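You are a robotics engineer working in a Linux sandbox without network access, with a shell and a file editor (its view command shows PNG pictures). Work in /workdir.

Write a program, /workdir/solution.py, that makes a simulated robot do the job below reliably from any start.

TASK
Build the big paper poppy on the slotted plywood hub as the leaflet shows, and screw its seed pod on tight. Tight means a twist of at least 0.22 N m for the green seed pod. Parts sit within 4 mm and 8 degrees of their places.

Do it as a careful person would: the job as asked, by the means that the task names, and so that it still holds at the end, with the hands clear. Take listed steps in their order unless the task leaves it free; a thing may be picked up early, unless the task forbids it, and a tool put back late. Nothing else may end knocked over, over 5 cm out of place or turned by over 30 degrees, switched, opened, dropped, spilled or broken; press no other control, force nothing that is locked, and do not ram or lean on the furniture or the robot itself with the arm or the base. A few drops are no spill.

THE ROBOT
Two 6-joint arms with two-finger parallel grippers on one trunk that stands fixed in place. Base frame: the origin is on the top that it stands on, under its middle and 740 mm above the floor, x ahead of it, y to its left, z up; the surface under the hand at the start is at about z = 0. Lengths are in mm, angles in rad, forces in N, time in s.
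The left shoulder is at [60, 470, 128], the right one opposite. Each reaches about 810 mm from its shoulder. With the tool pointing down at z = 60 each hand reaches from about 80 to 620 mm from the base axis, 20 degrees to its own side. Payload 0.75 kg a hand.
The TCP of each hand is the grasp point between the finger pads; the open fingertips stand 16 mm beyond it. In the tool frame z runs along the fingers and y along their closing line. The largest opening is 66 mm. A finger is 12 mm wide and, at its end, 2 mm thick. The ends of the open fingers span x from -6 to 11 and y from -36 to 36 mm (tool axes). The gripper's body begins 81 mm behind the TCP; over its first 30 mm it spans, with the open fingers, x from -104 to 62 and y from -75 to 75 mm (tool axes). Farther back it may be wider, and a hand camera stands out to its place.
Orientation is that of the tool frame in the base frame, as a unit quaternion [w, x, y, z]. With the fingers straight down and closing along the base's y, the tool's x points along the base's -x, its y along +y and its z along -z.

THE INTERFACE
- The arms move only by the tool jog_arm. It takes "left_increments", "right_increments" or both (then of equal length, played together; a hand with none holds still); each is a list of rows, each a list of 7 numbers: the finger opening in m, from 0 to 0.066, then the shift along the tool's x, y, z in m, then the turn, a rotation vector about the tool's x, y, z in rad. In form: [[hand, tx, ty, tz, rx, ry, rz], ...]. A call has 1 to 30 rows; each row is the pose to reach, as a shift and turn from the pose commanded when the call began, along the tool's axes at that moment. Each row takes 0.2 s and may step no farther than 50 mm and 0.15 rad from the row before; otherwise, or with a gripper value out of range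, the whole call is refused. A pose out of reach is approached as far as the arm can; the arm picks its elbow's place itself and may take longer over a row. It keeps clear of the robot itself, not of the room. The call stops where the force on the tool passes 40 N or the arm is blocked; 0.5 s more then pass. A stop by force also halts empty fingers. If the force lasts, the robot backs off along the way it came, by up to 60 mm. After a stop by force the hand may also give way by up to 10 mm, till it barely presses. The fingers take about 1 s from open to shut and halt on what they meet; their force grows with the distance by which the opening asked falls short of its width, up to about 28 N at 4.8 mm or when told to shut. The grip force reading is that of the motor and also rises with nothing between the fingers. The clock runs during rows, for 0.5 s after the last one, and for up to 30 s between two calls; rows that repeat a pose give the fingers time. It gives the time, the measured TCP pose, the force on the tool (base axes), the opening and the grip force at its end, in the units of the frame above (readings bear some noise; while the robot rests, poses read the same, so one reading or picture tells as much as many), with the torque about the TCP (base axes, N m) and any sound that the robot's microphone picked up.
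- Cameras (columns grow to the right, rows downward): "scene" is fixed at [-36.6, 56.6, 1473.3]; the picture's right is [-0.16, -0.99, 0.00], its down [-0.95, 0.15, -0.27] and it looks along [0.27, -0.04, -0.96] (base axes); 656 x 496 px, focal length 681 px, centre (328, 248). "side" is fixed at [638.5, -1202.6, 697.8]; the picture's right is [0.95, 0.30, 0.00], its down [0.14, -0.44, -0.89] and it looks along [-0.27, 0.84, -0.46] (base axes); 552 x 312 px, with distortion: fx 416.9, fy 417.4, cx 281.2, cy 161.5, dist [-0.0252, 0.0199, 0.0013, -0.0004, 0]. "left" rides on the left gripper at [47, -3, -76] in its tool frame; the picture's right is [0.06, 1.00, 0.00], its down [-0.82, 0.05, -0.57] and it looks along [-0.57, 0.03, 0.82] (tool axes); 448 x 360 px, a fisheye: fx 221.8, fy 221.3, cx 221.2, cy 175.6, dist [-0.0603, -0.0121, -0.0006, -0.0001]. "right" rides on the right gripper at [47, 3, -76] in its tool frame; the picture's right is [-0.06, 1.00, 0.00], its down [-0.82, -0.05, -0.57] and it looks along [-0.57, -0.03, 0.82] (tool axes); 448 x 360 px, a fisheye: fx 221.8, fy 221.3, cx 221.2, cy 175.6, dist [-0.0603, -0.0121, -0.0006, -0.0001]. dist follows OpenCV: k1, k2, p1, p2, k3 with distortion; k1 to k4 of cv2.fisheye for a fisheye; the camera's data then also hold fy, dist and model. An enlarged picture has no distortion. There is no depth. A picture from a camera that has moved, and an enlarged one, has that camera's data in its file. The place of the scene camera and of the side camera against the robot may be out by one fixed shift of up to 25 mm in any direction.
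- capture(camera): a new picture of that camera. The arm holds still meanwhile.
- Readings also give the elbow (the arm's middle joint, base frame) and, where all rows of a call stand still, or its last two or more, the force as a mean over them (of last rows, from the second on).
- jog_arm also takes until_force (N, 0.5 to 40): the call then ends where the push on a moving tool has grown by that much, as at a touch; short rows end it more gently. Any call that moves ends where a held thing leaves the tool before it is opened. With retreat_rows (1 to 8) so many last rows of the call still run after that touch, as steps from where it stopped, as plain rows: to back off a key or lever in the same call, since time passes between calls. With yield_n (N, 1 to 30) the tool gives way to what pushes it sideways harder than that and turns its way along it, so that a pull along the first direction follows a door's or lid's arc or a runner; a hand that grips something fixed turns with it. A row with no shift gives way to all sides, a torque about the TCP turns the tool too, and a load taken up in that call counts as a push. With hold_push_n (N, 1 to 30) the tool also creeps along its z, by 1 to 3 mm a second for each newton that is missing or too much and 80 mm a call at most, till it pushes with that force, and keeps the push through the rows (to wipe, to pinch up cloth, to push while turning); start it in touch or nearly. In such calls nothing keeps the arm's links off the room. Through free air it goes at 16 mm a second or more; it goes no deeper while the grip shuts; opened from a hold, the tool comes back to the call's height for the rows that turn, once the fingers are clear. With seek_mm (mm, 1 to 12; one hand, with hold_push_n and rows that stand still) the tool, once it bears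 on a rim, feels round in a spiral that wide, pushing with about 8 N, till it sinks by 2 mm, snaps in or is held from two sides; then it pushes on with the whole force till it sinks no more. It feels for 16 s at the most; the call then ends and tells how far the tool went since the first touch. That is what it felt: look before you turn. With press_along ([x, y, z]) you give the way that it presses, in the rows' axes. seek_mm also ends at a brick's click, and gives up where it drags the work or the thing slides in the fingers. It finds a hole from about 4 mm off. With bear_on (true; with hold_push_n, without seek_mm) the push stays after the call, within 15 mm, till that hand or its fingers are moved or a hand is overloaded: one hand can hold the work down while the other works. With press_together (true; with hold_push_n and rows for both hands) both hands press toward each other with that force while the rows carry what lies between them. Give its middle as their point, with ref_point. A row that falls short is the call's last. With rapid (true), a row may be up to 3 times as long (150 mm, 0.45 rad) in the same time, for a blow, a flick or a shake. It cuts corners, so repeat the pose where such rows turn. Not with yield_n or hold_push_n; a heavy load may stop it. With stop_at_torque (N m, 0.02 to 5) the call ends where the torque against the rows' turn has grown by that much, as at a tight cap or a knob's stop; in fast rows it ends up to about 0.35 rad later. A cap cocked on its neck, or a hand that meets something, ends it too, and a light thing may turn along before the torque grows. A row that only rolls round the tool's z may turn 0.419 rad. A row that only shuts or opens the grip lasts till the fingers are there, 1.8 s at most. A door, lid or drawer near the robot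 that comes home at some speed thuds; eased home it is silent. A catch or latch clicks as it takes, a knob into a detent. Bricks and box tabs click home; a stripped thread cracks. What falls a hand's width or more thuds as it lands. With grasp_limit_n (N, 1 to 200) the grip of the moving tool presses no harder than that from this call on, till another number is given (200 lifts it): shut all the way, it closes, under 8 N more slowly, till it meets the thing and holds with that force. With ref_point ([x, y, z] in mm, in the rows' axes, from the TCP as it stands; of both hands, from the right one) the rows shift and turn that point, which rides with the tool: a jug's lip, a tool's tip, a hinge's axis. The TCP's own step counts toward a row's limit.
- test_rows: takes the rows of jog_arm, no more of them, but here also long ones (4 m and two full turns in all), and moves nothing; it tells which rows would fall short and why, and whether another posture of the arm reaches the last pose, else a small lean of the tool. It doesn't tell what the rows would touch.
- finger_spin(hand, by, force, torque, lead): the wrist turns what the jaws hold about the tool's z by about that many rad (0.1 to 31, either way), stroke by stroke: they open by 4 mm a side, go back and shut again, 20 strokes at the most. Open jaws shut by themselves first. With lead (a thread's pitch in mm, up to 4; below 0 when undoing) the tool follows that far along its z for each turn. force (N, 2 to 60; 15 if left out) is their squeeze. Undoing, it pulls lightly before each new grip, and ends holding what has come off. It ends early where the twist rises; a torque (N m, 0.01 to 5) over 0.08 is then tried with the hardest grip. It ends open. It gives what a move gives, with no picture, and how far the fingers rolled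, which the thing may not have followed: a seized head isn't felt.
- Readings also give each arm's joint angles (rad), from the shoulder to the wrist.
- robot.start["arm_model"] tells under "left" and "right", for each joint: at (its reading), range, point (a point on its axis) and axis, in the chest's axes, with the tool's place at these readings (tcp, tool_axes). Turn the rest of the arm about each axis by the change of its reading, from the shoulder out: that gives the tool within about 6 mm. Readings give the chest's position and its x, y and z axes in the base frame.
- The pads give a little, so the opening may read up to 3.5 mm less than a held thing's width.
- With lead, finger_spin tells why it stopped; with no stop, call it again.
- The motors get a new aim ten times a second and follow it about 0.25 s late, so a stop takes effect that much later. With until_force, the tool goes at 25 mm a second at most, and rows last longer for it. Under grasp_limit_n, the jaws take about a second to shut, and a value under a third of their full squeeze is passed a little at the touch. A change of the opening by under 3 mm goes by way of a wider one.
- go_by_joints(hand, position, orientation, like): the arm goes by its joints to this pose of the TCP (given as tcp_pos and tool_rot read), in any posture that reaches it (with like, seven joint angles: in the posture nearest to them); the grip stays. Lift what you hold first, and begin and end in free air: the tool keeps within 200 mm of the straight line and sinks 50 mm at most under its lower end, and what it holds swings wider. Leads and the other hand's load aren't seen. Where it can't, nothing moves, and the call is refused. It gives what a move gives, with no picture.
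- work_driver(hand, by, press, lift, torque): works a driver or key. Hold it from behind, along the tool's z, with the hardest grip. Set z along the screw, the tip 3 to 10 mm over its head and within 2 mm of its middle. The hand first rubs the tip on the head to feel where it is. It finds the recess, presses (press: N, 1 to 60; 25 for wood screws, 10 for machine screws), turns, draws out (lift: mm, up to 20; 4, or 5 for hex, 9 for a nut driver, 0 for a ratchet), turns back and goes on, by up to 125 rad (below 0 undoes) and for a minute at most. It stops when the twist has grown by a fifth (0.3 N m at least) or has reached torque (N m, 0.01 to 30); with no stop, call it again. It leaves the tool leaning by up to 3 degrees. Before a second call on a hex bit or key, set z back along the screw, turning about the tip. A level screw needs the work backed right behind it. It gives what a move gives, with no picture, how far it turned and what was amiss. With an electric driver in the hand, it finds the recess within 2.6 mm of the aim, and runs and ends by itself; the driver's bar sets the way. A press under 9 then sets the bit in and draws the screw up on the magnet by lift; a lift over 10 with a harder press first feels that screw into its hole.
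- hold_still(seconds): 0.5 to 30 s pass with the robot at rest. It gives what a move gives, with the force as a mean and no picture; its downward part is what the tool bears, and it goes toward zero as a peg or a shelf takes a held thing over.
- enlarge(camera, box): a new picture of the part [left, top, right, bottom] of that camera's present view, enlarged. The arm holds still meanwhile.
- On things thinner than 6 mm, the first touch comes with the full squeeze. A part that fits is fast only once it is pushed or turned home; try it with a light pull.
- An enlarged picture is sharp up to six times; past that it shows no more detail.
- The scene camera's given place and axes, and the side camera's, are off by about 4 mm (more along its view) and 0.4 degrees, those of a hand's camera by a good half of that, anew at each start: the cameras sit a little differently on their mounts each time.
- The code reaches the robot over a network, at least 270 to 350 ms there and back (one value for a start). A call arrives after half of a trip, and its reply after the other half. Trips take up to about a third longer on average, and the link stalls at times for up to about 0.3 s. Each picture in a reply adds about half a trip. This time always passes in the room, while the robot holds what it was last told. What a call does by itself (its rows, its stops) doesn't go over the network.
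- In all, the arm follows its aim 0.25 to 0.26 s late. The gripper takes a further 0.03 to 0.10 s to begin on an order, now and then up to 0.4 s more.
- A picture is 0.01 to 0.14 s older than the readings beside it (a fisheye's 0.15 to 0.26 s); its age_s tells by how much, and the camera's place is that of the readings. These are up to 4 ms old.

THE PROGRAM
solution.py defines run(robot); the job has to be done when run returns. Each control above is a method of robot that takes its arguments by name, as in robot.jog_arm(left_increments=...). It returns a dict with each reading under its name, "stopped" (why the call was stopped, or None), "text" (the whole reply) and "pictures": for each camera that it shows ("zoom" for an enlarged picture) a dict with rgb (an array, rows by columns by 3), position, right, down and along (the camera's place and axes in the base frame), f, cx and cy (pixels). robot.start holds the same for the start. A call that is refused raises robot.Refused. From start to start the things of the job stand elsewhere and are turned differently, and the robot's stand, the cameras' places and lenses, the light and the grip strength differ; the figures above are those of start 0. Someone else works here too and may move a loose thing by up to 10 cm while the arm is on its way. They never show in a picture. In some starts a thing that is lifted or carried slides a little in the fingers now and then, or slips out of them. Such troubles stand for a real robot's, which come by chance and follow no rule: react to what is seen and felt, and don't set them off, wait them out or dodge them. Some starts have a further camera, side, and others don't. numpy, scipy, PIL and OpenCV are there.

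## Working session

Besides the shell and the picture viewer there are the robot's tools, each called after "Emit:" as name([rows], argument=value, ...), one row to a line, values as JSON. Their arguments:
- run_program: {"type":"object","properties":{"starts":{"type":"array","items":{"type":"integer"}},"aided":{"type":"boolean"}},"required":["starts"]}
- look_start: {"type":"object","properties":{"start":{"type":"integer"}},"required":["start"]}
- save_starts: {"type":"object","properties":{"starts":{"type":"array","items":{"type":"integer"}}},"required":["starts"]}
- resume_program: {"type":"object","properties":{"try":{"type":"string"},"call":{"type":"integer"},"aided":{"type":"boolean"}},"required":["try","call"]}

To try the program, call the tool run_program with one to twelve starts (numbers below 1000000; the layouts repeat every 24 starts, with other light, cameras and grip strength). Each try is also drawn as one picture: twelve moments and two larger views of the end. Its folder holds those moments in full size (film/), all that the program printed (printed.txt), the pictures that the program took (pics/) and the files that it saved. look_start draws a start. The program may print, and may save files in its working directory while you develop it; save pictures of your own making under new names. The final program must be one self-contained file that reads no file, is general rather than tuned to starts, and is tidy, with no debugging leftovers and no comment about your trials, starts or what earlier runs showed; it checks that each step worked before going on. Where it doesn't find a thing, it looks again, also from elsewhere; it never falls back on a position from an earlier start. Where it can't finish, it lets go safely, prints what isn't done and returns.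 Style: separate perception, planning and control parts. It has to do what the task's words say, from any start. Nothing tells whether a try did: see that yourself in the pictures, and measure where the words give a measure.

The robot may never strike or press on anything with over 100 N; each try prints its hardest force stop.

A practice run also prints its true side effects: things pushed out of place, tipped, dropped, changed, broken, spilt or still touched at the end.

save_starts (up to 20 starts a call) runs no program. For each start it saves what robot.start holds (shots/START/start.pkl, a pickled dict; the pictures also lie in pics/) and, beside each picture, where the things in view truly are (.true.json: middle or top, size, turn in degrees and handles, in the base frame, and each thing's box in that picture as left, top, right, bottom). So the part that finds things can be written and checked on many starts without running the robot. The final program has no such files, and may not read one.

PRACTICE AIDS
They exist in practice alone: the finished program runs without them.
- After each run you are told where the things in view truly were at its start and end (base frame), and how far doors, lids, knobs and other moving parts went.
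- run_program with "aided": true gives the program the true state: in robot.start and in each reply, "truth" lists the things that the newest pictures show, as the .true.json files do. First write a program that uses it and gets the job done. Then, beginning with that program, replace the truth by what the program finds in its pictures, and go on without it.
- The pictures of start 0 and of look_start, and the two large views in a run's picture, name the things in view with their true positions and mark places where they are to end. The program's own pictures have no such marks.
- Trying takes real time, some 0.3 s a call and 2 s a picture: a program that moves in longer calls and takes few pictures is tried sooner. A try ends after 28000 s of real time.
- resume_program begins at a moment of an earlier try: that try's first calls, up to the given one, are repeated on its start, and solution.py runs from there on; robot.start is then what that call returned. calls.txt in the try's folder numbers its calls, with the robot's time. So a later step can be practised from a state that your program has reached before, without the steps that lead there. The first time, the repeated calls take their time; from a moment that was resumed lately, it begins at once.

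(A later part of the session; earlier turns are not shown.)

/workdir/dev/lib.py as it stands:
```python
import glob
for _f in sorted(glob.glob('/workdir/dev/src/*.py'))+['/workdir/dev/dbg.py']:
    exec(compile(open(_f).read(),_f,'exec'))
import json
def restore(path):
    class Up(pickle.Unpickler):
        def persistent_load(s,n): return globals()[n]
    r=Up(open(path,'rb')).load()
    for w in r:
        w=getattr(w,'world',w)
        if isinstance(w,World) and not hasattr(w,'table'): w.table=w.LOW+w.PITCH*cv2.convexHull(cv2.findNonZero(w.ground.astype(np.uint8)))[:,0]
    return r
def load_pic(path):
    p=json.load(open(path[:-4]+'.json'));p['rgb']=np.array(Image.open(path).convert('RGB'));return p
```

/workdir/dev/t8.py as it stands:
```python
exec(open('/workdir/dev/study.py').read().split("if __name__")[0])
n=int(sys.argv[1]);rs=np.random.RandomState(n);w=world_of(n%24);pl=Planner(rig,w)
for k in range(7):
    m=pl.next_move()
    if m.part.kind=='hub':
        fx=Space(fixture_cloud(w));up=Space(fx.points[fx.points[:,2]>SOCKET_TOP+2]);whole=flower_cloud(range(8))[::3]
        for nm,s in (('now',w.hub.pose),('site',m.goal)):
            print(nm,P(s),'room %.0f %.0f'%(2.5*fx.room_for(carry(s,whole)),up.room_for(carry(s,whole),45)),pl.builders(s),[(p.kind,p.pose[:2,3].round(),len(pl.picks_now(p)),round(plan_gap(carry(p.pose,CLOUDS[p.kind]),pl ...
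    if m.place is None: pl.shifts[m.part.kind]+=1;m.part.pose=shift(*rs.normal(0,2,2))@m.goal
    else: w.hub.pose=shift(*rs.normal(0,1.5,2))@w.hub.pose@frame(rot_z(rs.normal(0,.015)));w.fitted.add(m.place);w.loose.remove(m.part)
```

```bash
cd /workdir/dev; cat src/30_planning.py
```

```text
# ======================================================================================
# Planning: grasps, free room, routes, the site of the flower and the next move
# ======================================================================================

# A grasp is the tool's pose in a part's frame, with the fingers' opening before and on the part.
Grasp = namedtuple("Grasp", "cost tool opening width fits")
# A move takes a part to a goal pose: a place on the hub or, with place None, a spot on the table.
Move = namedtuple("Move", "cost side part grasp goal place")

HOVER = 40.0
LAST_RESORT = 4.0  # grasps that cost this much are weighed only where no cheaper one will do
PARKED = {"left": np.array([1.8, -0.42, 2.08, 0, 1.48, 0]), "right": np.array([-1.8, -0.42, 2.08, 0, 1.48, 0])}
WORKROOM = np.array([800.0, 865.0])  # how far ahead and to each side a hand may go; walls may stand beyond
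HAND_CORNERS = np.concatenate([block(*box) for box in HAND_BOXES])


def pinch(height, lean, yaw=0.0):
    """The tool's pose with the pads centred at some height on a part's axis."""
    return frame(rot_z(yaw) @ rot_y(-lean) @ DOWN, (0, 0, height)) @ shift(-PAD_X, 0, -12)


def petal_grasps():
    """By the peg's head. With the blade away from the camera the peg's foot is in view, as fitting needs.

    Reversed and canted grasps only serve to carry a petal to a better spot.
    """
    plain = [Grasp(((lean - 12) / 25) ** 2, pinch(26, lean * DEG), 30, 15, True) for lean in range(-12, 61, 8)]
    reverse = [Grasp(0.5 + ((lean - 20) / 30) ** 2, pinch(26, -lean * DEG, np.pi), 30, 15, False)
               for lean in range(-4, 61, 16)]
    canted = [Grasp(LAST_RESORT + abs(cant) / 20 + abs(lean - 24) / 40, shift(z=27) @ frame(rot_x(cant * DEG)) @ tool, 32, 17, False)
              for cant in (20, -20, 35, -35) for lean in (4, 20, 36, 52)
              for tool in (pinch(0, lean * DEG), pinch(0, -lean * DEG, np.pi))]
    return plain + reverse + canted


def petal_pushes(blade, pose):
    """Yields the ways to push a lying petal: the fingers' opening, the tool's poses to choose from, and the motion.

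    The shut fingertips beside its blade swing it round its peg; the open fingers astride its neck draw it along.
    """
    peg, ahead = shift(*pose[:2, 3]), rot_z(bearing(carry(pose, blade.middle) - pose[:3, 3]))

    def tools(edge, turns):
        tips = (*edge[:2], max(edge[2] - 11, 7.0))
        return [frame(ahead @ turn @ DOWN, tips) @ shift(-PAD_X, 0, -FINGER_TIP) for turn in turns]

    for sign in (1, -1):
        beside = carry(pose, blade.side(0.62) * (1, sign, 1)) + ahead @ (-10, 9 * sign, 0)
        turns = [rot_y(lean * DEG) @ rot_z(yaw * DEG) for lean in (0, 15, -15) for yaw in range(0, 360, 60)]
        for angle in (30, 45, 65):
            yield 0.0, tools(beside, turns), peg @ frame(rot_z(-sign * angle * DEG)) @ inverse(peg)
    neck = blade.side(np.linspace(0, 1, 40))
    neck = carry(pose, neck[np.abs(neck[:, 1] - 28).argmin()] * (1, 0, 1)) - 8 * ahead[:, 0]
    turns = [rot_y(lean * DEG) @ rot_z(yaw * DEG) for lean in (0, 8, -8, 16, -16, 24, -30) for yaw in (0, 180)]
    for length in (40, 65):
        yield WIDE_OPEN, tools(neck, turns), shift(*length * ahead[:, 0])


def round_grasps(height, opening, width, cost=0.0):
    return [Grasp(cost + (lean / 22) ** 2, pinch(height + abs(lean) / 12, lean * DEG, yaw * DEG), opening, width, True)
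            for lean in (0, -10, 10, -20, 20, -30) for yaw in range(0, 360, 20)]


def turning_grasps(height, opening, width, spacing):
    """From all round a part's closing line, for when it lies on its side or upside down."""
    return [Grasp(0.0, pinch(height, lean * DEG, yaw * DEG), opening, width, False)
            for lean in range(30, 331, 6) for yaw in range(0, 360, spacing)]


def grasps_for(part):
    if not overturned(part.kind, part.pose):
        return GRASPS[part.kind]
    tools = ((part.pose @ grasp.tool, grasp) for grasp in TURNING_GRASPS[part.kind])
    return [grasp._replace(cost=3 * abs(tool[2, 1])) for tool, grasp in tools if tool[2, 2] < -0.5 and abs(tool[2, 1]) < 0.5]


GRASPS = {kind: sorted(grasps, key=lambda grasp: grasp.cost) for kind, grasps in {
    "large": petal_grasps(), "small": petal_grasps(), "ring": round_grasps(7.5, WIDE_OPEN, 54),
    "pod": round_grasps(13, 50, 32), "hub": round_grasps(30, 40, 23) + round_grasps(48, 24, 7, 1.0)}.items()}

TURNING_GRASPS = {"large": turning_grasps(9, 30, 15, 180), "small": turning_grasps(9, 30, 15, 180),
                  "ring": turning_grasps(3, WIDE_OPEN, 55, 20), "pod": turning_grasps(15, 50, 33, 20)}

CLOUDS = {**{kind: np.r_[blade.surface(), block((*-PEG_HALF, 0), (*PEG_HALF, PEG_HEIGHT), 7)] for kind, blade in BLADES.items()},
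          "ring": np.r_[drum(RING_RADIUS + 1, 0, RING_TOP, 36), circle(15, RING_TOP, 12)],
          "pod": np.r_[drum(POD_RADIUS, 0, POD_TOP), circle(POD_RADIUS, 15)]}
DISC_CLOUD = np.concatenate([circle(HUB_RADIUS, 0, 60)] + [circle(r, HUB_TOP, int(r)) for r in (68, 58, 48, 38, 28, 18)])
POST_CLOUD = np.concatenate([circle(BOSS_RADIUS, z) for z in (26, 32, BOSS_TOP)] + [circle(STUD_RADIUS, z, 8) for z in (46, 53, STUD_TOP)])
ROBOT_CLOUD = np.concatenate(
    [circle(POLE_FOOT if z < 55 else 40 if z < 125 else POLE_RADIUS, z, 30 if z < 125 else 12) for z in range(0, 560, 13)]
    + [circle(radius, z, int(radius / 2)) + (60, y, 0) for y in (470, -470)
       for radius, z in [(ARM_FOOT, 0), (ARM_FOOT, 15), (90, 15)] + [(62, z) for z in range(30, 180, 15)]])


def flower_cloud(fitted, post=True):
    parts = [carry(pose, CLOUDS[kind]) for kind, pose in map(RESTING.get, fitted)]
    return np.concatenate([DISC_CLOUD] + [POST_CLOUD] * post + parts)


def fixture_cloud(world):
    clouds = [ROBOT_CLOUD]
    for board in world.boards:
        clouds.append(carry(board.pose, block((*np.negative(board.half), BOARD_TOP), (*board.half, BOARD_TOP), 9)))
        clouds += [socket + block((-SOCKET_HALF, -SOCKET_HALF, 7), (SOCKET_HALF, SOCKET_HALF, SOCKET_TOP - BOARD_TOP), 9) @ board.pose[:3, :3].T
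                   for socket in board.sockets()]
    if world.leaflet is not None:
        face = block((0, -LEAFLET_HALF, 0), (0, LEAFLET_HALF, LEAFLET_HEIGHT), 12)
        clouds.append(carry(world.leaflet, face + np.outer(face[:, 2] * np.tan(LEAFLET_LEAN) - 5, (1, 0, 0))))
    return np.concatenate(clouds)


def plan_gap(points, others, most=80.0):
    """The gap between two clouds as seen from above."""
    return min(cKDTree(others[:, :2]).query(points[:, :2], distance_upper_bound=most)[0].min(), most)


@lru_cache(maxsize=None)
def hand_shape(width, opening):
    """The centres and half sizes of boxes round one side of the hand, and the margin that each needs."""
    levels = np.array([FINGER_TIP, 12, 8, 3, -3, -11, -20, -30, -42, -72])
    shares = np.minimum((FINGER_TIP - levels) / 58, 1)
    fingers = [((-2 - 22 * upper, width / 2 + 5 * lower, top), (8.4 + 15.6 * upper, opening / 2 + 2 + 27 * upper, bottom))
               for bottom, top, lower, upper in zip(levels, levels[1:], shares, shares[1:])]
    boxes = np.r_[fingers, HAND_BOXES]
    return boxes.mean(1), (boxes[:, 1] - boxes[:, 0]) / 2, np.r_[1 + 3 * shares[1:], np.full(len(HAND_BOXES), 10.0)]


class Space:
    """Obstacles as points, besides the table and the walls."""

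    def __init__(self, *clouds):
        self.points = np.concatenate(clouds)
        self.tree = cKDTree(self.points)

    def room_for(self, points, most=40.0):
        return min(self.tree.query(points, distance_upper_bound=most)[0].min(), most)

    def room(self, kinematics, angles, tool, width, opening, most=40.0):
        """How many mm the hand and the forearm have to spare."""
        _, elbow, wrist = kinematics.joints_at(angles)
        corners = carry(tool, HAND_CORNERS)
        room = min(self.room_for(np.linspace(elbow, wrist, 8), most + 45) - 45,
                   corners[:, 2].min() - 12, (WORKROOM - np.abs(corners[:, :2])).min())
        local = (self.points - tool[:3, 3]) @ tool[:3, :3]
        local[:, 1] = np.abs(local[:, 1])
        local = local[(local < np.add((63, 76, FINGER_TIP), most)).all(1) & (local[:, 0] > -124 - most)]
        if len(local):
            centres, halves, margins = hand_shape(round(width), round(opening))
            outside = np.maximum(np.abs(local[:, None] - centres) - halves, 0)
            room = min(room, (np.sqrt(np.square(outside).sum(-1).min(0)) - margins).min())
        return room


class Planner:
    """Decides what to do next and how to get there, from what is known of the world."""

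    DARING = (0.0, 3.0, 7.0)  # how many mm of the margins round the hand may be given up, where need be

    def __init__(self, rig, world):
        self.rig, self.world = rig, world
        self.site, self.daring = None, self.DARING[0]
        self.failures, self.shifts = Counter(), Counter()  # what has gone wrong, and how often each kind was put down

    # ---- room and reach

    def cloud(self, part):
        return flower_cloud(self.world.fitted) if part.kind == "hub" else CLOUDS[part.kind]

    def space(self, *absent, extra=()):
        parts = [part for part in [self.world.hub] + self.world.loose if part is not None and part not in absent]
        return Space(fixture_cloud(self.world), *(carry(part.pose, self.cloud(part)) for part in parts), *extra)

    def strain(self, side, space, tools, width=WIDE_OPEN, opening=WIDE_OPEN):
        """A cost for how hard pressed an arm is at some poses; infinite where it can't take them."""
        kinematics = self.rig.arms[side]
        postures = [self.rig.angles_for(side, tool) for tool in tools]
        slack = min(map(kinematics.slack, postures))
        if slack < 0.04 or (self.daring < self.DARING[-1] and any(map(kinematics.was_refused, postures))):
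            return np.inf
        foot_room = min(kinematics.foot_room(angles, opening) for angles in postures)
        if foot_room < 12 - 2 * self.daring:
            return np.inf
        room = min(space.room(kinematics, angles, tool, width, opening, 8.0) for angles, tool in zip(postures, tools))
        if room < -self.daring:
            return np.inf
        return max(0.35 - slack, 0) * 2 + max(6 - room, 0) / 10 + max(30 - foot_room, 0) / 10

    def strain_at(self, side, space, tool, grasp):
        return self.strain(side, space, (tool, shift(z=HOVER / 2) @ tool, shift(z=HOVER) @ tool), grasp.width, grasp.opening)

    def viewpoint(self, side, point, reach, roll=0.0, lean=0.0):
        """Joint readings for a clear look at a point, as near as may be to a roll and an outward lean."""
        space, kinematics = self.space(), self.rig.arms[side]
        outward = rot_z(bearing(point - kinematics.shoulder))
        choices = itertools.product(np.arange(-0.3, 1.2, 0.1), np.arange(-2.8, 2.9, 0.4), (0, 40, 100, 200))
        for leaning, rolled, farther in sorted(choices, key=lambda c: abs(c[0] - lean) + 0.3 * abs(c[1] - roll) + c[2] / 200):
            tool = frame(outward @ rot_y(-leaning) @ rot_z(-rolled) @ DOWN, point) @ shift(-10, 0, -reach - farther)
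            angles = self.rig.angles_for(side, tool)
            if (kinematics.slack(angles) > 0.08 and kinematics.foot_room(angles, WIDE_OPEN) > 30 and not kinematics.was_refused(angles)
                    and space.room(kinematics, angles, tool, WIDE_OPEN, WIDE_OPEN) > 25):
                return angles
        return None

    def off_foot(self, side, tool, opening):
        """The readings for a pose, which is moved outward if it is too near to the arm's foot for that opening."""
        kinematics = self.rig.arms[side]
        outward = kinematics.outward(tool[:3, 3])
        for step in range(0, 60, 4):
            angles = self.rig.angles_for(side, shift(*step * outward) @ tool)
            if kinematics.foot_room(angles, opening) > 16:
                break
        return angles

    # ---- routes

    def raised(self, side, angles, height, farthest):
        """The posture with the tool lifted to some height and drawn in toward the shoulder."""
        kinematics, tool = self.rig.arms[side], self.rig.tool(side, angles)
        tool[2, 3] = max(tool[2, 3], height)
        outward = np.array([np.cos(angles[0]), np.sin(angles[0]), 0])
        tool[:3, 3] -= outward * max((tool[:3, 3] - kinematics.shoulder) @ outward - farthest, 0)
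        for _ in range(20):
            lifted = self.rig.angles_for(side, tool)
            if lifted[2] - kinematics.crank > 0.2:
                break
            tool[:3, 3] -= 8 * outward
        lifted[5] = angles[5] + wrap(lifted[5] - angles[5])
        return np.clip(lifted, kinematics.low + 0.03, kinematics.high - 0.03)

    def route(self, side, start, goal, width, opening, load=None, grip=None):
        """Joint readings to pass through; load is the part in the hand and grip its pose in the tool's axes."""
        space, kinematics = self.space(load), self.rig.arms[side]
        carried = None if load is None else carry(grip, self.cloud(load)[::3])

        def room(angles):
            tool = self.rig.tool(side, angles)
            spare = min(space.room(kinematics, angles, tool, width, opening, 25.0), tool[2, 3] - 30)
            if carried is None:
                return spare
            points = carry(tool, carried)
            return min(spare, space.room_for(points, 25.0), points[:, 2].min())

        def tightest(points, enough):
            least = np.inf
            for first, second in zip(points, points[1:]):
                for angles in np.linspace(first, second, int((np.abs(second - first) * (30, 30, 25, 12, 12, 8)).max()) + 2):
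                    least = min(least, room(angles))
                    if least < enough:
                        return least
            return least

        wanted, best = min(22, room(start) - 1.5, room(goal) - 1.5), (-np.inf, None)
        for farthest, height in itertools.product((900, 380, 240), (0, 100, 130, 170, 220, 280)):
            points = [start, self.raised(side, start, height, 900), self.raised(side, start, height, farthest),
                      self.raised(side, goal, height, farthest), self.raised(side, goal, height, 900), goal]
            least = tightest(points, best[0])
            if least > best[0]:
                best = (least, points)
            if least >= wanted:
                break
        return [second for first, second in zip(best[1], best[1][1:]) if np.abs(second - first).max() > 1e-3] or [goal]

    # ---- moves

    def picks(self, part, space, grasps=None):
        """Yields the (cost, side, grasp) triples by which a part can be taken."""
        sides = [side for side in SIDES if np.linalg.norm(part.pose[:3, 3] - self.rig.arms[side].shoulder) < 790]
        found = False
        for grasp, side in itertools.product(grasps or grasps_for(part), sides):
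            if found and grasp.cost >= LAST_RESORT:
                return
            strain = self.strain_at(side, space, part.pose @ grasp.tool, grasp)
            if np.isfinite(strain):
< truncated lines 276-305 >
...eadings((0, 0, 0), 360, 30)
        return [(0.3 * self.failures[place], hub @ PLACES[place][1] @ turn, place)
                for place in self.world.open_places(kind) for turn in turns]

    def fitting(self, part, picks):
        """The best move that takes a part straight to a place where it covers no other."""
        goals = self.fitting_goals(part.kind, self.world.hub.pose)
        others = [carry(other.pose, CLOUDS[other.kind]) for other in self.world.loose if other is not part]
        if others and part.kind in BLADES:
            gaps = [plan_gap(carry(goal, CLOUDS[part.kind]), np.concatenate(others)) for _, goal, _ in goals]
            goals = [(cost + 8 / gap, goal, place) for (cost, goal, place), gap in zip(goals, gaps) if gap > 6]
        return self.cheapest(part, picks, goals, self.space(part))

    def free_ground(self, points):
        """How far points are from anything that isn't bare table or a loose part."""
        depth = cv2.distanceTransform(self.world.ground.astype(np.uint8), cv2.DIST_L2, 3) * World.PITCH
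        cells = np.rint((points[..., :2] - World.LOW) / World.PITCH).astype(int)
        inside = ((cells >= 0) & (cells < depth.shape[::-1])).all(-1)
        return np.where(inside, depth[cells[..., 1] * inside, cells[..., 0] * inside], 0)

    def flower_before(self, kind, site):
        """The cloud of the flower as it will stand when the last part of some kind has its turn."""
        return carry(site, flower_cloud(self.world.fitted if kind == "large" else self.world.fitted | set(range(8))))

    def spots(self, part):
        """(cost, pose) pairs at which a part can lie clear of everything and of the flower to be, the best first."""
        if part.kind in BLADES:
            turns = [BLADES[part.kind].lying(yaw) for yaw in np.arange(0, 360, 20) * DEG]
            turns = [shift(*-carry(turn, BLADES[part.kind].middle / 2)[:2]) @ turn for turn in turns]
        else:
            turns = [np.eye(4)]
        grid = block((0, -640, 0), (560, 640, 0), 20)
        flower = carry(self.site, np.r_[flower_cloud(range(8)), flower_cloud(range(8)) * 1.06])
        taken = cKDTree(self.space(part, extra=[flower]).points[:, :2])
        grid = grid[(self.free_ground(grid) > 30) & (taken.query(grid[:, :2])[0] > 40)]
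        found = []
        for turn in turns:
            points = grid[:, None] + carry(turn, CLOUDS[part.kind][::5])
            gaps = np.minimum(taken.query(points[..., :2], distance_upper_bound=45)[0], self.free_ground(points) + 5).min(1)
            found += [((45 - min(gap, 45)) / 30 + np.linalg.norm(spot - self.site[:3, 3]) / 1500, shift(*spot) @ turn)
                      for gap, spot in zip(gaps, grid) if gap > 17]
        return sorted(found, key=lambda entry: entry[0])

    def setting_aside(self, part, picks, must_help=False):
        """A move to a spot on the table; if may be, to one from which the part can be fitted straight away."""
        if not picks:
            return None
        now, then = self.space(part), self.space(part, self.world.hub, extra=[self.flower_before(part.kind, self.site)])
        at_site = self.space(part, self.world.hub)
        fitters = [(cost, side, grasp) for side in SIDES for grasp in GRASPS[part.kind][:24] if grasp.fits
                   for cost in [min(self.strain_at(side, at_site, goal @ grasp.tool, grasp) + grasp.cost
                                    for _, goal, _ in self.fitting_goals(part.kind, self.site)[::1 if part.kind in BLADES else 3])]
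                   if np.isfinite(cost)]
        fitters.sort(key=lambda entry: entry[0])
        best, limit = None, np.inf
        for cost, spot in self.spots(part):
            if cost + picks[0][0] > limit - 0.3:
                break
            near = [side for side in SIDES if np.linalg.norm(spot[:3, 3] - self.rig.arms[side].shoulder) < 720]
            onward = self.cheapest(part, [entry for entry in fitters if entry[1] in near], [(0, spot, None)], then, limit - cost)
            if onward or not must_help:
                goals = [(cost + (onward.cost if onward else 4), spot, None)]
                move = self.cheapest(part, [entry for entry in picks[:30] if entry[1] in near], goals, now, limit)
                best, limit = (move, move.cost) if move else (best, limit)
        return best

    def righting(self, part, picks):
        """A move that turns an overturned part back: the hand leans one way to take it and the other way to let go.

        Petals and ring are let go tipped, and drop the right way up; a pod on its head goes by way of its side.
        """
        tips = (-90, -20, -10, 0, 10, 20, 90) if part.kind == "pod" else range(-64, 65, 8)
        cloud, choices = CLOUDS[part.kind], []
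        for pick, tip in itertools.product(picks, tips):
            spin = wrap(bearing(pick[2].tool[:, 1]) - np.pi / 2, np.pi)
            pose = frame(rot_y(rest_pitch(part.kind) + tip * DEG) @ rot_z(-spin))
            points, hand = carry(pose, cloud), carry(pose @ pick[2].tool, HAND_CORNERS)
            drop = max(points[:, 2].min() + 18 - hand[:, 2].min(), 0)
            if drop < (5 if part.kind == "pod" else 45):
                pose = shift(*-points.mean(0)[:2], drop - points[:, 2].min()) @ pose
                choices.append(((tip / 40) ** 2 + drop / 25, pick, pose))
        spots, turns = self.spots(part), [np.eye(4)] if part.kind in BLADES else headings((0, 0, 0), 360, 30)
        spots = [(cost + max(250 - self.world.edge_gap(spot[:2, 3]), 0) / 60, spot) for cost, spot in spots]
        spots = [(cost, frame(rot_z(heading(spot)), (*carry(spot, cloud.mean(0))[:2], 0)) @ turn)
                 for cost, spot in sorted(spots, key=lambda entry: entry[0])[::1 + len(spots) * len(turns) // 400] for turn in turns]
        space, best, limit = self.space(part), None, np.inf
        for cost, pick, pose in sorted(choices, key=lambda choice: choice[0] + choice[1][0])[:60]:
            move = self.cheapest(part, [pick], [(cost + spot_cost, spot @ pose, None) for spot_cost, spot in spots], space, limit - 0.2)
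            best, limit = (move, move.cost) if move else (best, limit)
        return best

    def pushing(self, part, space=None):
        """A move that pushes a petal which can't be gripped to where it can, if need be by way of a second push."""
        first = space is None
        if first and (part.kind not in BLADES or stands(part.kind, part.pose) or self.picks_now(part)):
            return None
        space, blade, points = space or self.space(part), BLADES[part.kind], carry(part.pose, CLOUDS[part.kind])
        taken, with_it, moves = cKDTree(space.points[:, :2]), Space(space.points, points), []

        def overlap(motion):
            return np.mean(taken.query(carry(motion, points)[:, :2])[0] < 7)

        for opening, tools, motion in petal_pushes(blade, part.pose):
            goal = motion @ part.pose
            middle = carry(goal, blade.middle)
            if overlap(motion) > overlap(np.eye(4)) + 0.03 or not self.free_ground(middle):
                continue
            grasps = [Grasp(index / 40, inverse(part.pose) @ tool, opening, opening, False) for index, tool in enumerate(tools)]
            move = self.cheapest(part, list(self.picks(part, with_it, grasps)), [(20 * overlap(motion), goal, None)], space)
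            if move:
                pushed = Part(part.kind, blade.laid(goal, overturned(part.kind, goal)))
                onward = min((cost for cost, _, _ in self.picks(pushed, space)), default=np.inf)
                second = first and np.isinf(onward) and self.pushing(pushed, space)
                moves.append(move._replace(cost=move.cost + (3 + second.cost if second else onward)))
        return min((move for move in moves if np.isfinite(move.cost)), key=lambda move: move.cost, default=None)

    # ---- the flower's site

    def in_the_way(self, site):
        """The loose parts that a flower at some site would cover or shut in before their turn."""
        least, hardest = (6, 4.0) if site is self.world.hub.pose else (16, 2.0)

        def hindered(part):
            flower = self.flower_before(part.kind, site)
            gap = plan_gap(carry(part.pose, CLOUDS[part.kind]), flower)
            if gap < least or gap >= 80:
                return gap < least
            space = self.space(part, self.world.hub, extra=[flower, flower + (0, 0, 8)])
            return not any(cost < hardest for cost, _, _ in self.picks(part, space))
        return list(filter(hindered, self.world.loose))

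    def builders(self, site):
        """For each kind still to be fitted, the arms that could fit it anywhere on a hub at this site.

        A new site needs some reach to spare, as the hub won't come to stand exactly on it.
        """
        space, spare = Space(fixture_cloud(self.world)), 0 if site is self.world.hub.pose else 8

        def can_fit(side, kind):
            farther, grasp = shift(*spare * self.rig.arms[side].outward(site[:3, 3])) @ site, GRASPS[kind][0]
            strains = (self.strain_at(side, space, goal @ grasp.tool, grasp) for _, goal, _ in self.fitting_goals(kind, farther))
            return (all if kind in BLADES else any)(map(np.isfinite, strains))
        kinds = {PLACES[place][0] for place in self.world.open_places()}
        return {kind: [side for side in SIDES if can_fit(side, kind)] for kind in kinds}

    def choose_site(self):
        """Where to build: the fewest extra moves, with room and reach to spare. Gives the hub's move too."""
        world, hub = self.world, self.world.hub
        ways = {part: self.picks_now(part) for part in world.loose}
        pickers = {part: {side for _, side, grasp in ways[part] if grasp.fits and grasp.cost < 1} for part in world.loose}
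        shut_in = [part for part in world.loose if not ways[part] and any(self.picks(part, self.space(part, hub)))]
        fixtures = Space(fixture_cloud(world))
        uprights = Space(fixtures.points[fixtures.points[:, 2] > SOCKET_TOP + 2])
        whole, picks = flower_cloud(range(8))[::3], None

        def relays(able):
            return sum(1.6 for part in world.loose if not pickers[part] & set(able(part.kind)))

        candidates = [(-1.2 - 0.3 * len(world.fitted) - 1.5 * self.shifts["hub"], hub.pose)]
        if self.site is not None and distance(self.site, hub.pose) > 25:
            candidates.append((-0.3, self.site))
        grid = block((140, -330, 0), (500, 330, 0), 19)
        grid = grid[(self.free_ground(grid) > HUB_RADIUS + 10) & (fixtures.tree.query(grid + 10 * UP)[0] > HUB_RADIUS + 15)]
        candidates += [(0.0, frame(rot_z(heading(hub.pose)), spot)) for spot in grid]
        estimates = []
        for cost, pose in candidates:
            spans = {side: np.linalg.norm((pose[:3, 3] - self.rig.arms[side].shoulder)[:2]) for side in SIDES}
            within = [side for side in SIDES if 280 < spans[side] < 590]
            if within and np.linalg.norm(pose[:2, 3]) > POLE_FOOT + FLOWER_RADIUS + (14 if pose is hub.pose else 24):
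                cost += max(0, max(spans[side] for side in within) - 545) / 80
                near = sum(np.linalg.norm(carry(part.pose, CLOUDS[part.kind].mean(0))[:2] - pose[:2, 3]) < 165
                           for part in world.loose if part.kind != "large")
                estimates.append((cost + relays(lambda kind: within) + near, cost, pose))
        best = (np.inf, None, None)
        for estimate, base, pose in sorted(estimates, key=lambda entry: entry[0]):
            if estimate > best[0] - 0.1:
                break
            for turn in (0,) if pose is hub.pose or pose is self.site else (0, 15, -15, 30, -30, 45):
                site = pose @ frame(rot_z(turn * DEG))
                room = min(2.5 * fixtures.room_for(carry(site, whole)), uprights.room_for(carry(site, whole), 45.0))
                cost = base + abs(turn) / 300 + (45 - room) / 20
                if room < (6 if pose is hub.pose else 22) or cost + estimate - base - 1.5 > best[0]:
                    continue
                able = self.builders(site)
                cost += relays(able.get) if all(able.values()) else np.inf
                if cost < best[0]:
                    cost += sum(12 if part in shut_in else 1 for part in self.in_the_way(site))
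                if cost < best[0]:
                    picks = self.picks_now(hub) if picks is None and pose is not hub.pose else picks
                    move = None if pose is hub.pose else self.cheapest(hub, picks, [(0, site, None)], fixtures)
                    if move or pose is hub.pose:
                        best = (cost, site, move)
        return best[1:]

    def next_move(self):
        """The next thing to do, with the widest margins that leave a way on; None if there is none."""
        for self.daring in self.DARING:
            move = self.best_move()
            if move:
                return move
        return None

    def best_move(self):
        world = self.world
        self.site, hub_move = self.choose_site()
        if self.site is None:
            return None
        by_nearness = sorted(world.loose, key=lambda part: distance(part.pose, self.site))
        due = [part for part in by_nearness if part in world.due()]
        blockers = self.in_the_way(self.site)
        attempts = itertools.chain(
            (self.righting(part, self.picks_now(part)) for part in by_nearness if overturned(part.kind, part.pose)),
            (self.setting_aside(part, self.picks_now(part)) for part in by_nearness if part in blockers and (hub_move or part not in due)),
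            [hub_move] if hub_move else (self.fitting(part, self.picks_now(part)) for part in sorted(due, key=lambda part: self.failures[part])),
            (self.setting_aside(part, self.picks_now(part), True) for part in due),
            map(self.pushing, due))
        return next(filter(None, attempts), None)

    @staticmethod
    def as_held(move, grip):
        """The one pick that stands for how a part has come to sit in the hand; grip is its pose in the tool's axes."""
        tool = inverse(grip)
        lowest_tip = carry(tool, finger_hull(move.grasp.width, 1)[:4])[:, 2].min()
        fits = move.grasp.fits and (move.part.kind not in BLADES or lowest_tip > HUB_TOP - SLOT_FLOOR + 0.5)
        return [(0.0, move.side, move.grasp._replace(tool=tool, fits=fits))]

    def onward(self, move, grip):
        """The move planned anew for a held part, or None if it can't be made."""
        if move.place is not None:
            return self.fitting(move.part, self.as_held(move, grip))
        return self.cheapest(move.part, self.as_held(move, grip), [(0, move.goal, None)], self.space(move.part))

    def giving_up(self, move, grip):
        """A move that puts a held part down on the table, for a fresh start."""
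        aside = move.part.kind != "hub" and self.setting_aside(move.part, self.as_held(move, grip))
        return aside or move._replace(place=None, goal=move.part.pose)
```

```bash
cd /workdir/dev; sed -n 226,262p src/30_planning.py; cat study.py; for n in 4 8; do timeout 250 python3 t8.py $n; done
```

```text
            if lifted[2] - kinematics.crank > 0.2:
                break
            tool[:3, 3] -= 8 * outward
        lifted[5] = angles[5] + wrap(lifted[5] - angles[5])
        return np.clip(lifted, kinematics.low + 0.03, kinematics.high - 0.03)

    def route(self, side, start, goal, width, opening, load=None, grip=None):
        """Joint readings to pass through; load is the part in the hand and grip its pose in the tool's axes."""
        space, kinematics = self.space(load), self.rig.arms[side]
        carried = None if load is None else carry(grip, self.cloud(load)[::3])

        def room(angles):
            tool = self.rig.tool(side, angles)
            spare = min(space.room(kinematics, angles, tool, width, opening, 25.0), tool[2, 3] - 30)
            if carried is None:
                return spare
            points = carry(tool, carried)
            return min(spare, space.room_for(points, 25.0), points[:, 2].min())

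        def tightest(points, enough):
            least = np.inf
            for first, second in zip(points, points[1:]):
                for angles in np.linspace(first, second, int((np.abs(second - first) * (30, 30, 25, 12, 12, 8)).max()) + 2):
                    least = min(least, room(angles))
                    if least < enough:
                        return least
            return least

        wanted, best = min(22, room(start) - 1.5, room(goal) - 1.5), (-np.inf, None)
        for farthest, height in itertools.product((900, 380, 240), (0, 100, 130, 170, 220, 280)):
            points = [start, self.raised(side, start, height, 900), self.raised(side, start, height, farthest),
                      self.raised(side, goal, height, farthest), self.raised(side, goal, height, 900), goal]
            least = tightest(points, best[0])
            if least > best[0]:
                best = (least, points)
            if least >= wanted:
                break
exec(open('/workdir/dev/lib.py').read())
import sys
T=pickle.load(open('truth.pkl','rb'))
st=pickle.load(open('/workdir/shots/0/start.pkl','rb'));rig=Rig(st)
def world_of(n):
    w=World()
    for t in T[n]:
        nm=t['name'];p=truth_pose(t)
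        if 'hub' in nm: w.hub=Part('hub',p)
        elif 'board' in nm: w.boards.append(Board(p,(t['size'][0]/2,t['size'][1]/2)))
        elif 'petal' in nm: w.loose.append(Part(nm.split()[0],p))
        elif nm=='leaflet': w.leaflet=p@frame(rot_z(np.pi/2))@shift(-82,0,0)
        elif 'ring' in nm or 'pod' in nm: w.loose.append(Part(nm.split()[-1],shift(*p[:3,3])))
    g=np.zeros((800,450),bool);g[60:740,30:420]=True;g[:160,300:]=False;w.ground=g;w.table=w.LOW+w.PITCH*cv2.convexHull(cv2.findNonZero(w.ground.astype(np.uint8)))[:,0]
    if w.leaflet is None: w.leaflet=shift(530,0,0)
    return w
def picture(w,pl):
    im=np.full((330,560,3),255,'u1')
    def dots(pts,col):
        for x,y,z in pts:
            u,v=int(280-y/2.5),int(290-x/2.5)
            if 0<=u<559 and 0<=v<329: im[v:v+2,u:u+2]=col
    dots(fixture_cloud(w),(190,190,190))
    for p in w.loose+[w.hub]: dots(carry(p.pose,pl.cloud(p)),dict(large=(200,0,0),small=(255,150,0),ring=(0,0,0),pod=(0,180,0),hub=(120,80,0))[p.kind])
    if pl.site is not None: dots(carry(pl.site,flower_cloud(range(8))[::3]),(0,100,255))
    return im
if __name__=='__main__':
  for n in map(int,sys.argv[1:]):
    rs=np.random.RandomState(n);w=world_of(n%24);pl=Planner(rig,w);log=[];tm=[];h0=w.hub.pose[:2,3].copy()
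    for k in range(30):
        if not w.open_places(): break
        if n>=24 and k==(n//24*3+n)%9:
            for _ in range(200):
                p=rs.choice(w.loose+[w.hub]);q=shift(*rs.uniform(-75,75,2))@p.pose
                if p.kind in BLADES: q=shift(*q[:2,3])@BLADES[p.kind].lying(heading(q)+rs.uniform(-.5,.5))
                c=carry(q,pl.cloud(p))
                if plan_gap(c,pl.space(p).points)>8 and min(np.linalg.norm(q[:2,3]-a.shoulder[:2]) for a in rig.arms.values())<600 and c[:,0].min()>-40: p.pose=q;log.append('['+p.kind+']');break
        t0=time.time();m=pl.next_move();tm.append(time.time()-t0)
        if k==0: Image.fromarray(picture(w,pl)).save(f'/tmp/pl{n}.png')
        if m is None: log.append('STUCK');Image.fromarray(picture(w,pl)).save(f'/tmp/stuck{n}.png');break
        if m.place is None: pl.shifts[m.part.kind]+=1;m.part.pose=shift(*rs.normal(0,2,2))@m.goal;log.append('%s:%s>(%d,%d)%.1f'%(m.side[0],m.part.kind[0],*m.goal[:2,3],m.cost))
        else: w.hub.pose=shift(*rs.normal(0,1.5,2))@w.hub.pose@frame(rot_z(rs.normal(0,.015)));w.fitted.add(m.place);w.loose.remove(m.part);log.append(m.side[0].upper()+str(m.place)[0]+('(%.1f)'%m.cost if m.cost>1 else ''))
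    print(n,len(log),'t%.0f/%.0f'%(max(tm),sum(tm)),' '.join(log),flush=True)
now [347.0 2.0 0.0 | yaw -90.0 tilt 0.0] room 36 45 {'ring': ['left', 'right'], 'small': ['left', 'right'], 'pod': ['left', 'right'], 'large': ['left', 'right']} [('small', array([ 408., -111.]), 13, 1), ('small', array([535., -35.]), 5, 1), ('ring', array([511.,  69.]), 29, 1)] 0.0
site [253.7 -9.4 0.0 | yaw -60.0 tilt 0.0] room 59 45 {'ring': ['left', 'right'], 'small': ['left', 'right'], 'pod': ['left', 'right'], 'large': ['left', 'right']} [] 0.0
now [251.7 -8.0 0.0 | yaw -60.0 tilt 0.0] room 60 45 {'ring': ['left', 'right'], 'small': ['left'], 'pod': ['left', 'right'], 'large': ['left', 'right']} [] 0.0
site [253.7 -9.4 0.0 | yaw -60.0 tilt 0.0] room 59 45 {'ring': ['left', 'right'], 'small': ['left', 'right'], 'pod': ['left', 'right'], 'large': ['left', 'right']} [] 0.0
now [250.8 -10.3 0.0 | yaw -60.8 tilt 0.0] room 57 45 {'ring': ['left', 'right'], 'small': ['left'], 'pod': ['left', 'right'], 'large': ['left', 'right']} [] 0.0
site [253.7 -9.4 0.0 | yaw -45.8 tilt 0.0] room 85 45 {'ring': ['left', 'right'], 'small': ['left', 'right'], 'pod': ['left', 'right'], 'large': ['left', 'right']} [] 0.0
now [387.0 98.0 0.0 | yaw -97.0 tilt 0.0] room 20 19 {'large': ['left'], 'pod': ['left'], 'ring': ['left'], 'small': []} [('small', array([421.,  -7.]), 12, 1)] 0.0
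site [234.7 66.0 0.0 | yaw -97.0 tilt 0.0] room 35 36 {'large': ['left', 'right'], 'pod': ['left', 'right'], 'ring': ['left', 'right'], 'small': ['left', 'right']} [] 0.0
now [230.1 70.8 0.0 | yaw -97.0 tilt 0.0] room 33 35 {'large': ['left', 'right'], 'pod': ['left', 'right'], 'ring': ['left', 'right'], 'small': ['left', 'right']} [] 0.0
site [234.7 66.0 0.0 | yaw -97.0 tilt 0.0] room 35 36 {'large': ['left', 'right'], 'pod': ['left', 'right'], 'ring': ['left', 'right'], 'small': ['left', 'right']} [] 0.0
now [238.2 70.4 0.0 | yaw -97.0 tilt 0.0] room 34 41 {'large': ['left', 'right'], 'pod': ['left', 'right'], 'ring': ['left', 'right'], 'small': ['left', 'right']} [] 0.0
site [234.7 66.0 0.0 | yaw -97.0 tilt 0.0] room 35 36 {'large': ['left', 'right'], 'pod': ['left', 'right'], 'ring': ['left', 'right'], 'small': ['left', 'right']} [] 0.0
now [236.3 68.0 0.0 | yaw -97.0 tilt 0.0] room 34 38 {'large': ['left', 'right'], 'pod': ['left', 'right'], 'ring': ['left', 'right'], 'small': ['left', 'right']} [] 0.0
site [234.7 66.0 0.0 | yaw -97.0 tilt 0.0] room 35 36 {'large': ['left', 'right'], 'pod': ['left', 'right'], 'ring': ['left', 'right'], 'small': ['left', 'right']} [] 0.0
```

```bash
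cd /workdir/dev; cat src/50_job.py | head -300
```

```text
# ======================================================================================
# The job
# ======================================================================================

NAMES = {"large": "large petal", "small": "small petal", "ring": "stamen ring", "pod": "seed pod", "hub": "hub"}

# The heights above its seat at which a part meets the rim, has surely gone in and is home, and the force for that.
Entry = namedtuple("Entry", "rim inside home force")
ENTRIES = {"large": Entry(16.0, 12.5, 2.0, 10), "small": Entry(16.0, 12.5, 2.0, 10),
           "ring": Entry(22.0, 18.5, 2.0, 4), "pod": Entry(10.0, 9.0, 9.0, 4)}


class Builder:
    """Looks, plans one move, makes it and checks it, until the poppy is built."""

    CALIBRATION_VIEWS = ((0.0, 0.5, 120), (1.3, 0.3, 150), (-1.3, 0.15, 110), (2.5, 0.2, 110))  # roll, lean, reach
    LOOKOUTS = ((130, 150), (330, 150), (230, 420), (480, 380), (250, 580), (30, 250))
    HALF_STROKE, POD_OPENING = 2.75, 48.0
    SEATING_TWIST, FINAL_TWIST = 0.16, 0.28  # N m; the job asks for 0.22

    def __init__(self, robot):
        self.robot, self.rig, self.world = robot, Rig(robot.start), World()
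        self.planner, self.eyes = Planner(self.rig, self.world), Eyes(robot, self.rig)
        self.arms = {side: Arm(robot, self.rig, side) for side in SIDES}
        self.calibrated, self.tight = False, False
        self.twist, self.idle_twists = 0.0, [0.1]  # what the pod has borne, and the readings while it ran free
        self.move, self.grip = None, None  # the move under way, and its part's pose in the tool's axes while held

    # ---- getting about

    def travel(self, arm, angles):
        """Take a free route to a posture, with the other arm out of the way."""
        for other in self.arms.values():
            if other is not arm and angles is not PARKED[arm.side]:
                self.park(other)
        load = self.move.part if arm.keeps_hold() else None
        opening = arm.gap if load else max(arm.gap, arm.opening)
        width = arm.gap if load else min(arm.gap, arm.opening)
        arm.follow(self.planner.route(arm.side, arm.angles, angles, width, opening, load, self.grip))

    def hover(self, arm, tool, height=HOVER):
        opening = arm.gap if arm.keeps_hold() else max(arm.gap, arm.opening)
        self.travel(arm, self.planner.off_foot(arm.side, shift(z=height) @ tool, opening))

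    def nearest_arm(self, part):
        return min(self.arms.values(), key=lambda arm: np.linalg.norm(arm.kin.shoulder - part.pose[:3, 3]))

    def park(self, arm):
        if abs(arm.angles[0] - PARKED[arm.side][0]) > 0.1:
            self.travel(arm, PARKED[arm.side])
            arm.resync()

    def go_and_look(self, arm, point, reach, roll=0.0, lean=0.0):
        angles = self.planner.viewpoint(arm.side, point, reach, roll, lean)
        if angles is None:
            raise Setback("there is no clear view")
        arm.opening = WIDE_OPEN
        self.travel(arm, angles)

    # ---- looking

    def scene_view(self):
        for arm in self.arms.values():
            self.park(arm)
        view = self.eyes.whole("scene")
        for arm in self.arms.values():
            for hull in arm_hulls(arm.kin, arm.angles):
                view.cover(hull)
        view.cover(drum(POLE_FOOT, 0, 50))
        return view

    def survey(self):
        """Bring the world up to date from the scene camera, and hunt with the hands' cameras for what it misses."""
        view = self.scene_view()
        if not self.calibrated:
            self.world.hub, self.world.loose = None, []
        if not self.calibrated or any(has_moved(view, board_figure(board.half), board.pose) for board in self.world.boards):
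            self.world.map_fixtures(view)
        self.world.review(view)
        for (x, y), (side, sign) in itertools.product(self.LOOKOUTS, zip(SIDES, (1, -1))):
            if not self.world.missing() or (self.world.hub and not self.calibrated):
                return
            self.go_and_look(self.arms[side], np.array([x, sign * y, 0.0]), 260)
            self.world.review(self.eyes.from_hand(self.arms[side]))
        if self.world.hub is None:
            raise Setback("the hub is nowhere to be seen")

    def calibrate(self):
        """Look at the hub from several sides with each hand, and find the rig's errors from that."""
        world, seen_in_scene = self.world, self.world.hub.pose
        self.rig.sightings = []
        for arm in self.arms.values():
            for roll, lean, reach in self.CALIBRATION_VIEWS:
                top = carry(world.hub.pose, (0, 0, HUB_TOP))
                self.go_and_look(arm, top, reach, roll, lean)
                view = self.eyes.from_hand(arm, top, 110)
                fit = sight_flower(view, world, 60, (0.1, 0.1, 0.1, 10, 10, 15))
                if fit:
                    self.rig.add_sighting(arm.side, view, fit)
            if sum(sighting[0] == arm.side for sighting in self.rig.sightings) < 3:
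                raise Setback("the hub isn't where it was")
            world.hub.pose, misfit = self.rig.calibrate(world.hub.pose)
            if misfit > 8:
                raise Setback("the views of the hub disagree")
        if has_moved(self.scene_view(), world.figure(world.hub), seen_in_scene):
            raise Setback("the hub was moved while it was being measured")
        self.rig.scene_shift += world.hub.pose[:3, 3] - seen_in_scene[:3, 3]
        world.map_fixtures(self.scene_view())
        world.loose, self.calibrated = [], True

    def find_flower(self, arm, roll=0.0):
        """Go and take a close look at the flower; gives the view."""
        top = carry(self.world.hub.pose, (0, 0, HUB_TOP))
        self.go_and_look(arm, top, 150, roll)
        view = self.eyes.from_hand(arm, top, 130)
        self.measure_flower(view, 40)
        return view

    def measure_flower(self, view, reach):
        """Update the hub's pose from a view; it is looked for farther afield if it isn't within reach."""
        doubt = (0.004, 0.004, 0.05, 4, 4, 2)
        fit = sight_flower(view, self.world, reach, doubt) or sight_flower(view, self.world, 50, doubt)
        if fit is None:
            raise Setback("the hub isn't where it was")
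        self.world.hub.pose = frame(rot_z(heading(fit.pose)), fit.pose[:3, 3])

    def inspect(self, arm, part, roll=0.0):
        """Take a close look at a part."""
        if part.kind == "hub":
            self.find_flower(arm, roll)
            return
        middle = carry(part.pose, CLOUDS[part.kind].mean(0) * (0.8, 1, 1))
        best = None
        for reach, turn, radius in ((135, 0.0, 110 if part.kind in BLADES else 70), (190, -1.2, 200), (135, 1.2, 110)):
            self.go_and_look(arm, middle, reach, roll + np.copysign(1, roll) * turn)
            fit = sight_loose(self.eyes.from_hand(arm, middle, radius), self.world, part)
            if fit and (best is None or fit.share > best.share):
                best, part.pose = fit, fit.pose
                middle = carry(part.pose, CLOUDS[part.kind].mean(0) * (0.8, 1, 1))
            if best and best.share > 0.75:
                break
        if best is None:
            self.world.forget(part)
            raise Setback(f"a {NAMES[part.kind]} isn't where it was")

    def measure_grip(self, arm):
        """See how the held part sits in the fingers; tells whether it could be made out."""
        kind = self.move.part.kind
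        looks = [((35, 0, 30), 75, True), ((4, 0, 14), 42, False)] if kind in BLADES else [((0, 0, 14), 42, True)]
        for point, radius, roughly in looks:
            view = self.eyes.from_hand(arm, carry(arm.pose @ self.grip, point), radius)
            grip = sight_held(view, kind, self.grip, roughly)
            if grip is None:
                return not roughly
            self.grip = grip
        return True

    # ---- picking up and putting down

    def pick_up(self, arm, part, grasp):
        petal = part.kind in BLADES
        arm.opening = WIDE_OPEN if petal else grasp.opening
        self.hover(arm, part.pose @ grasp.tool)
        if part.kind == "hub":
            self.measure_flower(self.eyes.from_hand(arm, part.pose[:3, 3], 100), 6)
        else:
            view = self.eyes.from_hand(arm, carry(part.pose, (25, 0, 25) if petal else (0, 0, 8)), 70 if petal else 48)
            doubt = (0.04, 0.04, 0.03, 2, 2, 2) if petal else (LEVEL, LEVEL, LEVEL, 2, 2, 1.5)
            fit = refine(view, resting_outline(part.kind, part.pose), part.pose, doubt, 3)
            if fit.share < 0.75:
                anew = sight_loose(view, self.world, part)
                fit = anew if anew and anew.share > fit.share + 0.05 else fit
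            change = difference(part.pose, fit.pose) if petal else np.r_[0, 0, 0, fit.pose[:3, 3] - part.pose[:3, 3]]
            part.pose = fit.pose if petal else frame(part.pose[:3, :3], fit.pose[:3, 3])
            if fit.share < 0.6 or np.linalg.norm(change[:3]) > 12 * DEG or np.linalg.norm(change[3:]) > 15:
                raise Setback(f"the {NAMES[part.kind]} has moved")
        tool, clear = part.pose @ grasp.tool, 18.0
        if part.kind in ("ring", "pod"):
            clear = carry(part.pose, CLOUDS[part.kind])[:, 2].max() + 5 - carry(tool, (PAD_X, 0, FINGER_TIP))[2]
        arm.opening = grasp.opening
        if arm.kin.foot_room(self.rig.angles_for(arm.side, tool), arm.gap) < 25:
            arm.grip(grasp.opening)
        self.come_down(arm, tool, clear, (PAD_X, 0, 12))
        if not arm.seize(grasp.width):
            raise Setback(f"the fingers missed the {NAMES[part.kind]}")
        self.grip = inverse(arm.pose) @ part.pose
        self.grip[1, 3] -= carry(self.grip, carry(grasp.tool, (PAD_X, 0, 12)))[1]
        aside = self.planner.way_out(part)
        if aside.any():
            arm.glide(shift(*aside + 3 * UP) @ arm.pose, 3)
        arm.rise(HOVER, 8)

    def come_down(self, arm, tool, clear, point):
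        """Line a point of the tool up at a clear height above a pose, and sink onto that pose."""
        arm.glide(shift(z=clear + 12) @ tool)
        arm.close_in(shift(z=clear) @ tool, point, 1.1)
        arm.sink(arm.pose[2, 3] - tool[2, 3], 5)
        if arm.pose[2, 3] - tool[2, 3] > 6:
            raise Setback("the fingers have landed on something")

    def let_go(self, arm):
        part, pose = self.move.part, arm.pose @ self.grip
        arm.grip(self.move.grasp.opening)
        part.pose, self.grip = pose, None
        arm.rise(HOVER + 5, 8)

    def put_down(self, arm):
        self.hover(arm, self.move.goal @ inverse(self.grip))
        if self.move.part.kind != "hub" and self.measure_grip(arm) and not self.planner.onward(self.move, self.grip):
            self.move = self.planner.giving_up(self.move, self.grip)
            self.hover(arm, self.move.goal @ inverse(self.grip))
        tool = self.move.goal @ inverse(self.grip)
        arm.glide(shift(z=22) @ tool)
        arm.close_in(shift(z=11) @ tool, (0, 0, 0), 3.0, 2)
        arm.sink(arm.pose[2, 3] - tool[2, 3] + 1.5)
        self.let_go(arm)
        self.move.part.pose = self.move.goal
        self.planner.shifts[self.move.part.kind] += 1

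    def turn_over(self, arm):
        """Let the held part go in the attitude from which it comes to rest the right way up; it has to be found anew."""
        tool = self.move.goal @ inverse(self.grip)
        self.hover(arm, tool)
        arm.glide(shift(z=3) @ tool, 8)
        self.let_go(arm)
        self.world.forget(self.move.part)

    def push(self, arm):
        """Push a lying petal toward the move's goal, and see that it has gone along."""
        part, grasp, start = self.move.part, self.move.grasp, self.move.part.pose
        arm.grip(grasp.opening)
        self.hover(arm, start @ grasp.tool)
        self.come_down(arm, start @ grasp.tool, 24, (PAD_X, 0, FINGER_TIP))
        arm.glide(self.move.goal @ grasp.tool, 4)
        arm.rise(HOVER, 8)
        part.pose = self.move.goal
        self.inspect(arm, part)
        tip = BLADES[part.kind].tip
        if np.linalg.norm(carry(part.pose, tip) - carry(start, tip)) < 12:
            raise Setback(f"the {NAMES[part.kind]} hasn't followed the push")

    # ---- fitting

    def seat_pose(self):
        """The held part's pose when it is home; ring and pod keep the turn that was planned."""
        kind, pose = PLACES[self.move.place]
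        seat = self.world.hub.pose @ pose
        return seat if kind in BLADES else frame(self.move.goal[:3, :3], seat[:3, 3])

    def offset(self, arm):
        """Where the held part is, seen from its seat."""
        return (inverse(self.seat_pose()) @ arm.pose @ self.grip)[:3, 3]

    def measure_seat(self, arm):
        """Measure the hub past the held part; gives the part's offset from its seat."""
        between = (carry(self.world.hub.pose, (0, 0, HUB_TOP)) + (arm.pose @ self.grip)[:3, 3]) / 2
        view = self.eyes.from_hand(arm, between, 72)
        cover_part(view, self.move.part.kind, view.tool @ self.grip)
        self.measure_flower(view, 3)
        return (inverse(self.seat_pose()) @ view.tool @ self.grip)[:3, 3]

    def approach(self, arm):
        """Carry the held part to the flower, measure both, and plan anew if either has shifted.

        A peg is measured outward of its slot, where it doesn't merge with the slot's dark mouth.
        """
        kind = self.move.part.kind
        for attempt in range(4):
            tool = self.seat_pose() @ inverse(self.grip)
            self.hover(arm, self.seat_pose() @ shift(x=20 * (kind in BLADES)) @ inverse(self.grip),
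                       ENTRIES[kind].rim + 26 + 10 * attempt)
            if not self.measure_grip(arm):
                continue
            self.measure_seat(arm)
            change = difference(tool, self.seat_pose() @ inverse(self.grip))
            if np.linalg.norm(change[:3]) < 4 * DEG and np.linalg.norm(change[3:]) < 6:
                return
            move = self.planner.onward(self.move, self.grip)
            if move is None:
                break
            self.move = move
        raise Setback(f"the {NAMES[kind]} can't be fitted as it sits in the fingers")

    def line_up(self, arm, height):
        """Bring the held part to a height straight above its seat."""
        arm.glide(shift(z=height + 16) @ self.seat_pose() @ inverse(self.grip))
        for within in (0.8, 0.8, 1.6, 2.0, 2.4):
            arm.close_in(shift(z=height) @ self.seat_pose() @ inverse(self.grip), self.grip[:3, 3], 0.6)
            if np.linalg.norm(self.measure_seat(arm)[:2]) < within:
                return
        raise Setback(f"the {NAMES[self.move.part.kind]} can't be lined up")

    def fit_in(self, arm):
        """Lower the held part into its slot or onto the stud, and press it home."""
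        kind = self.move.part.kind
        entry = ENTRIES[kind]
        for _ in range(3):
            self.approach(arm)
```

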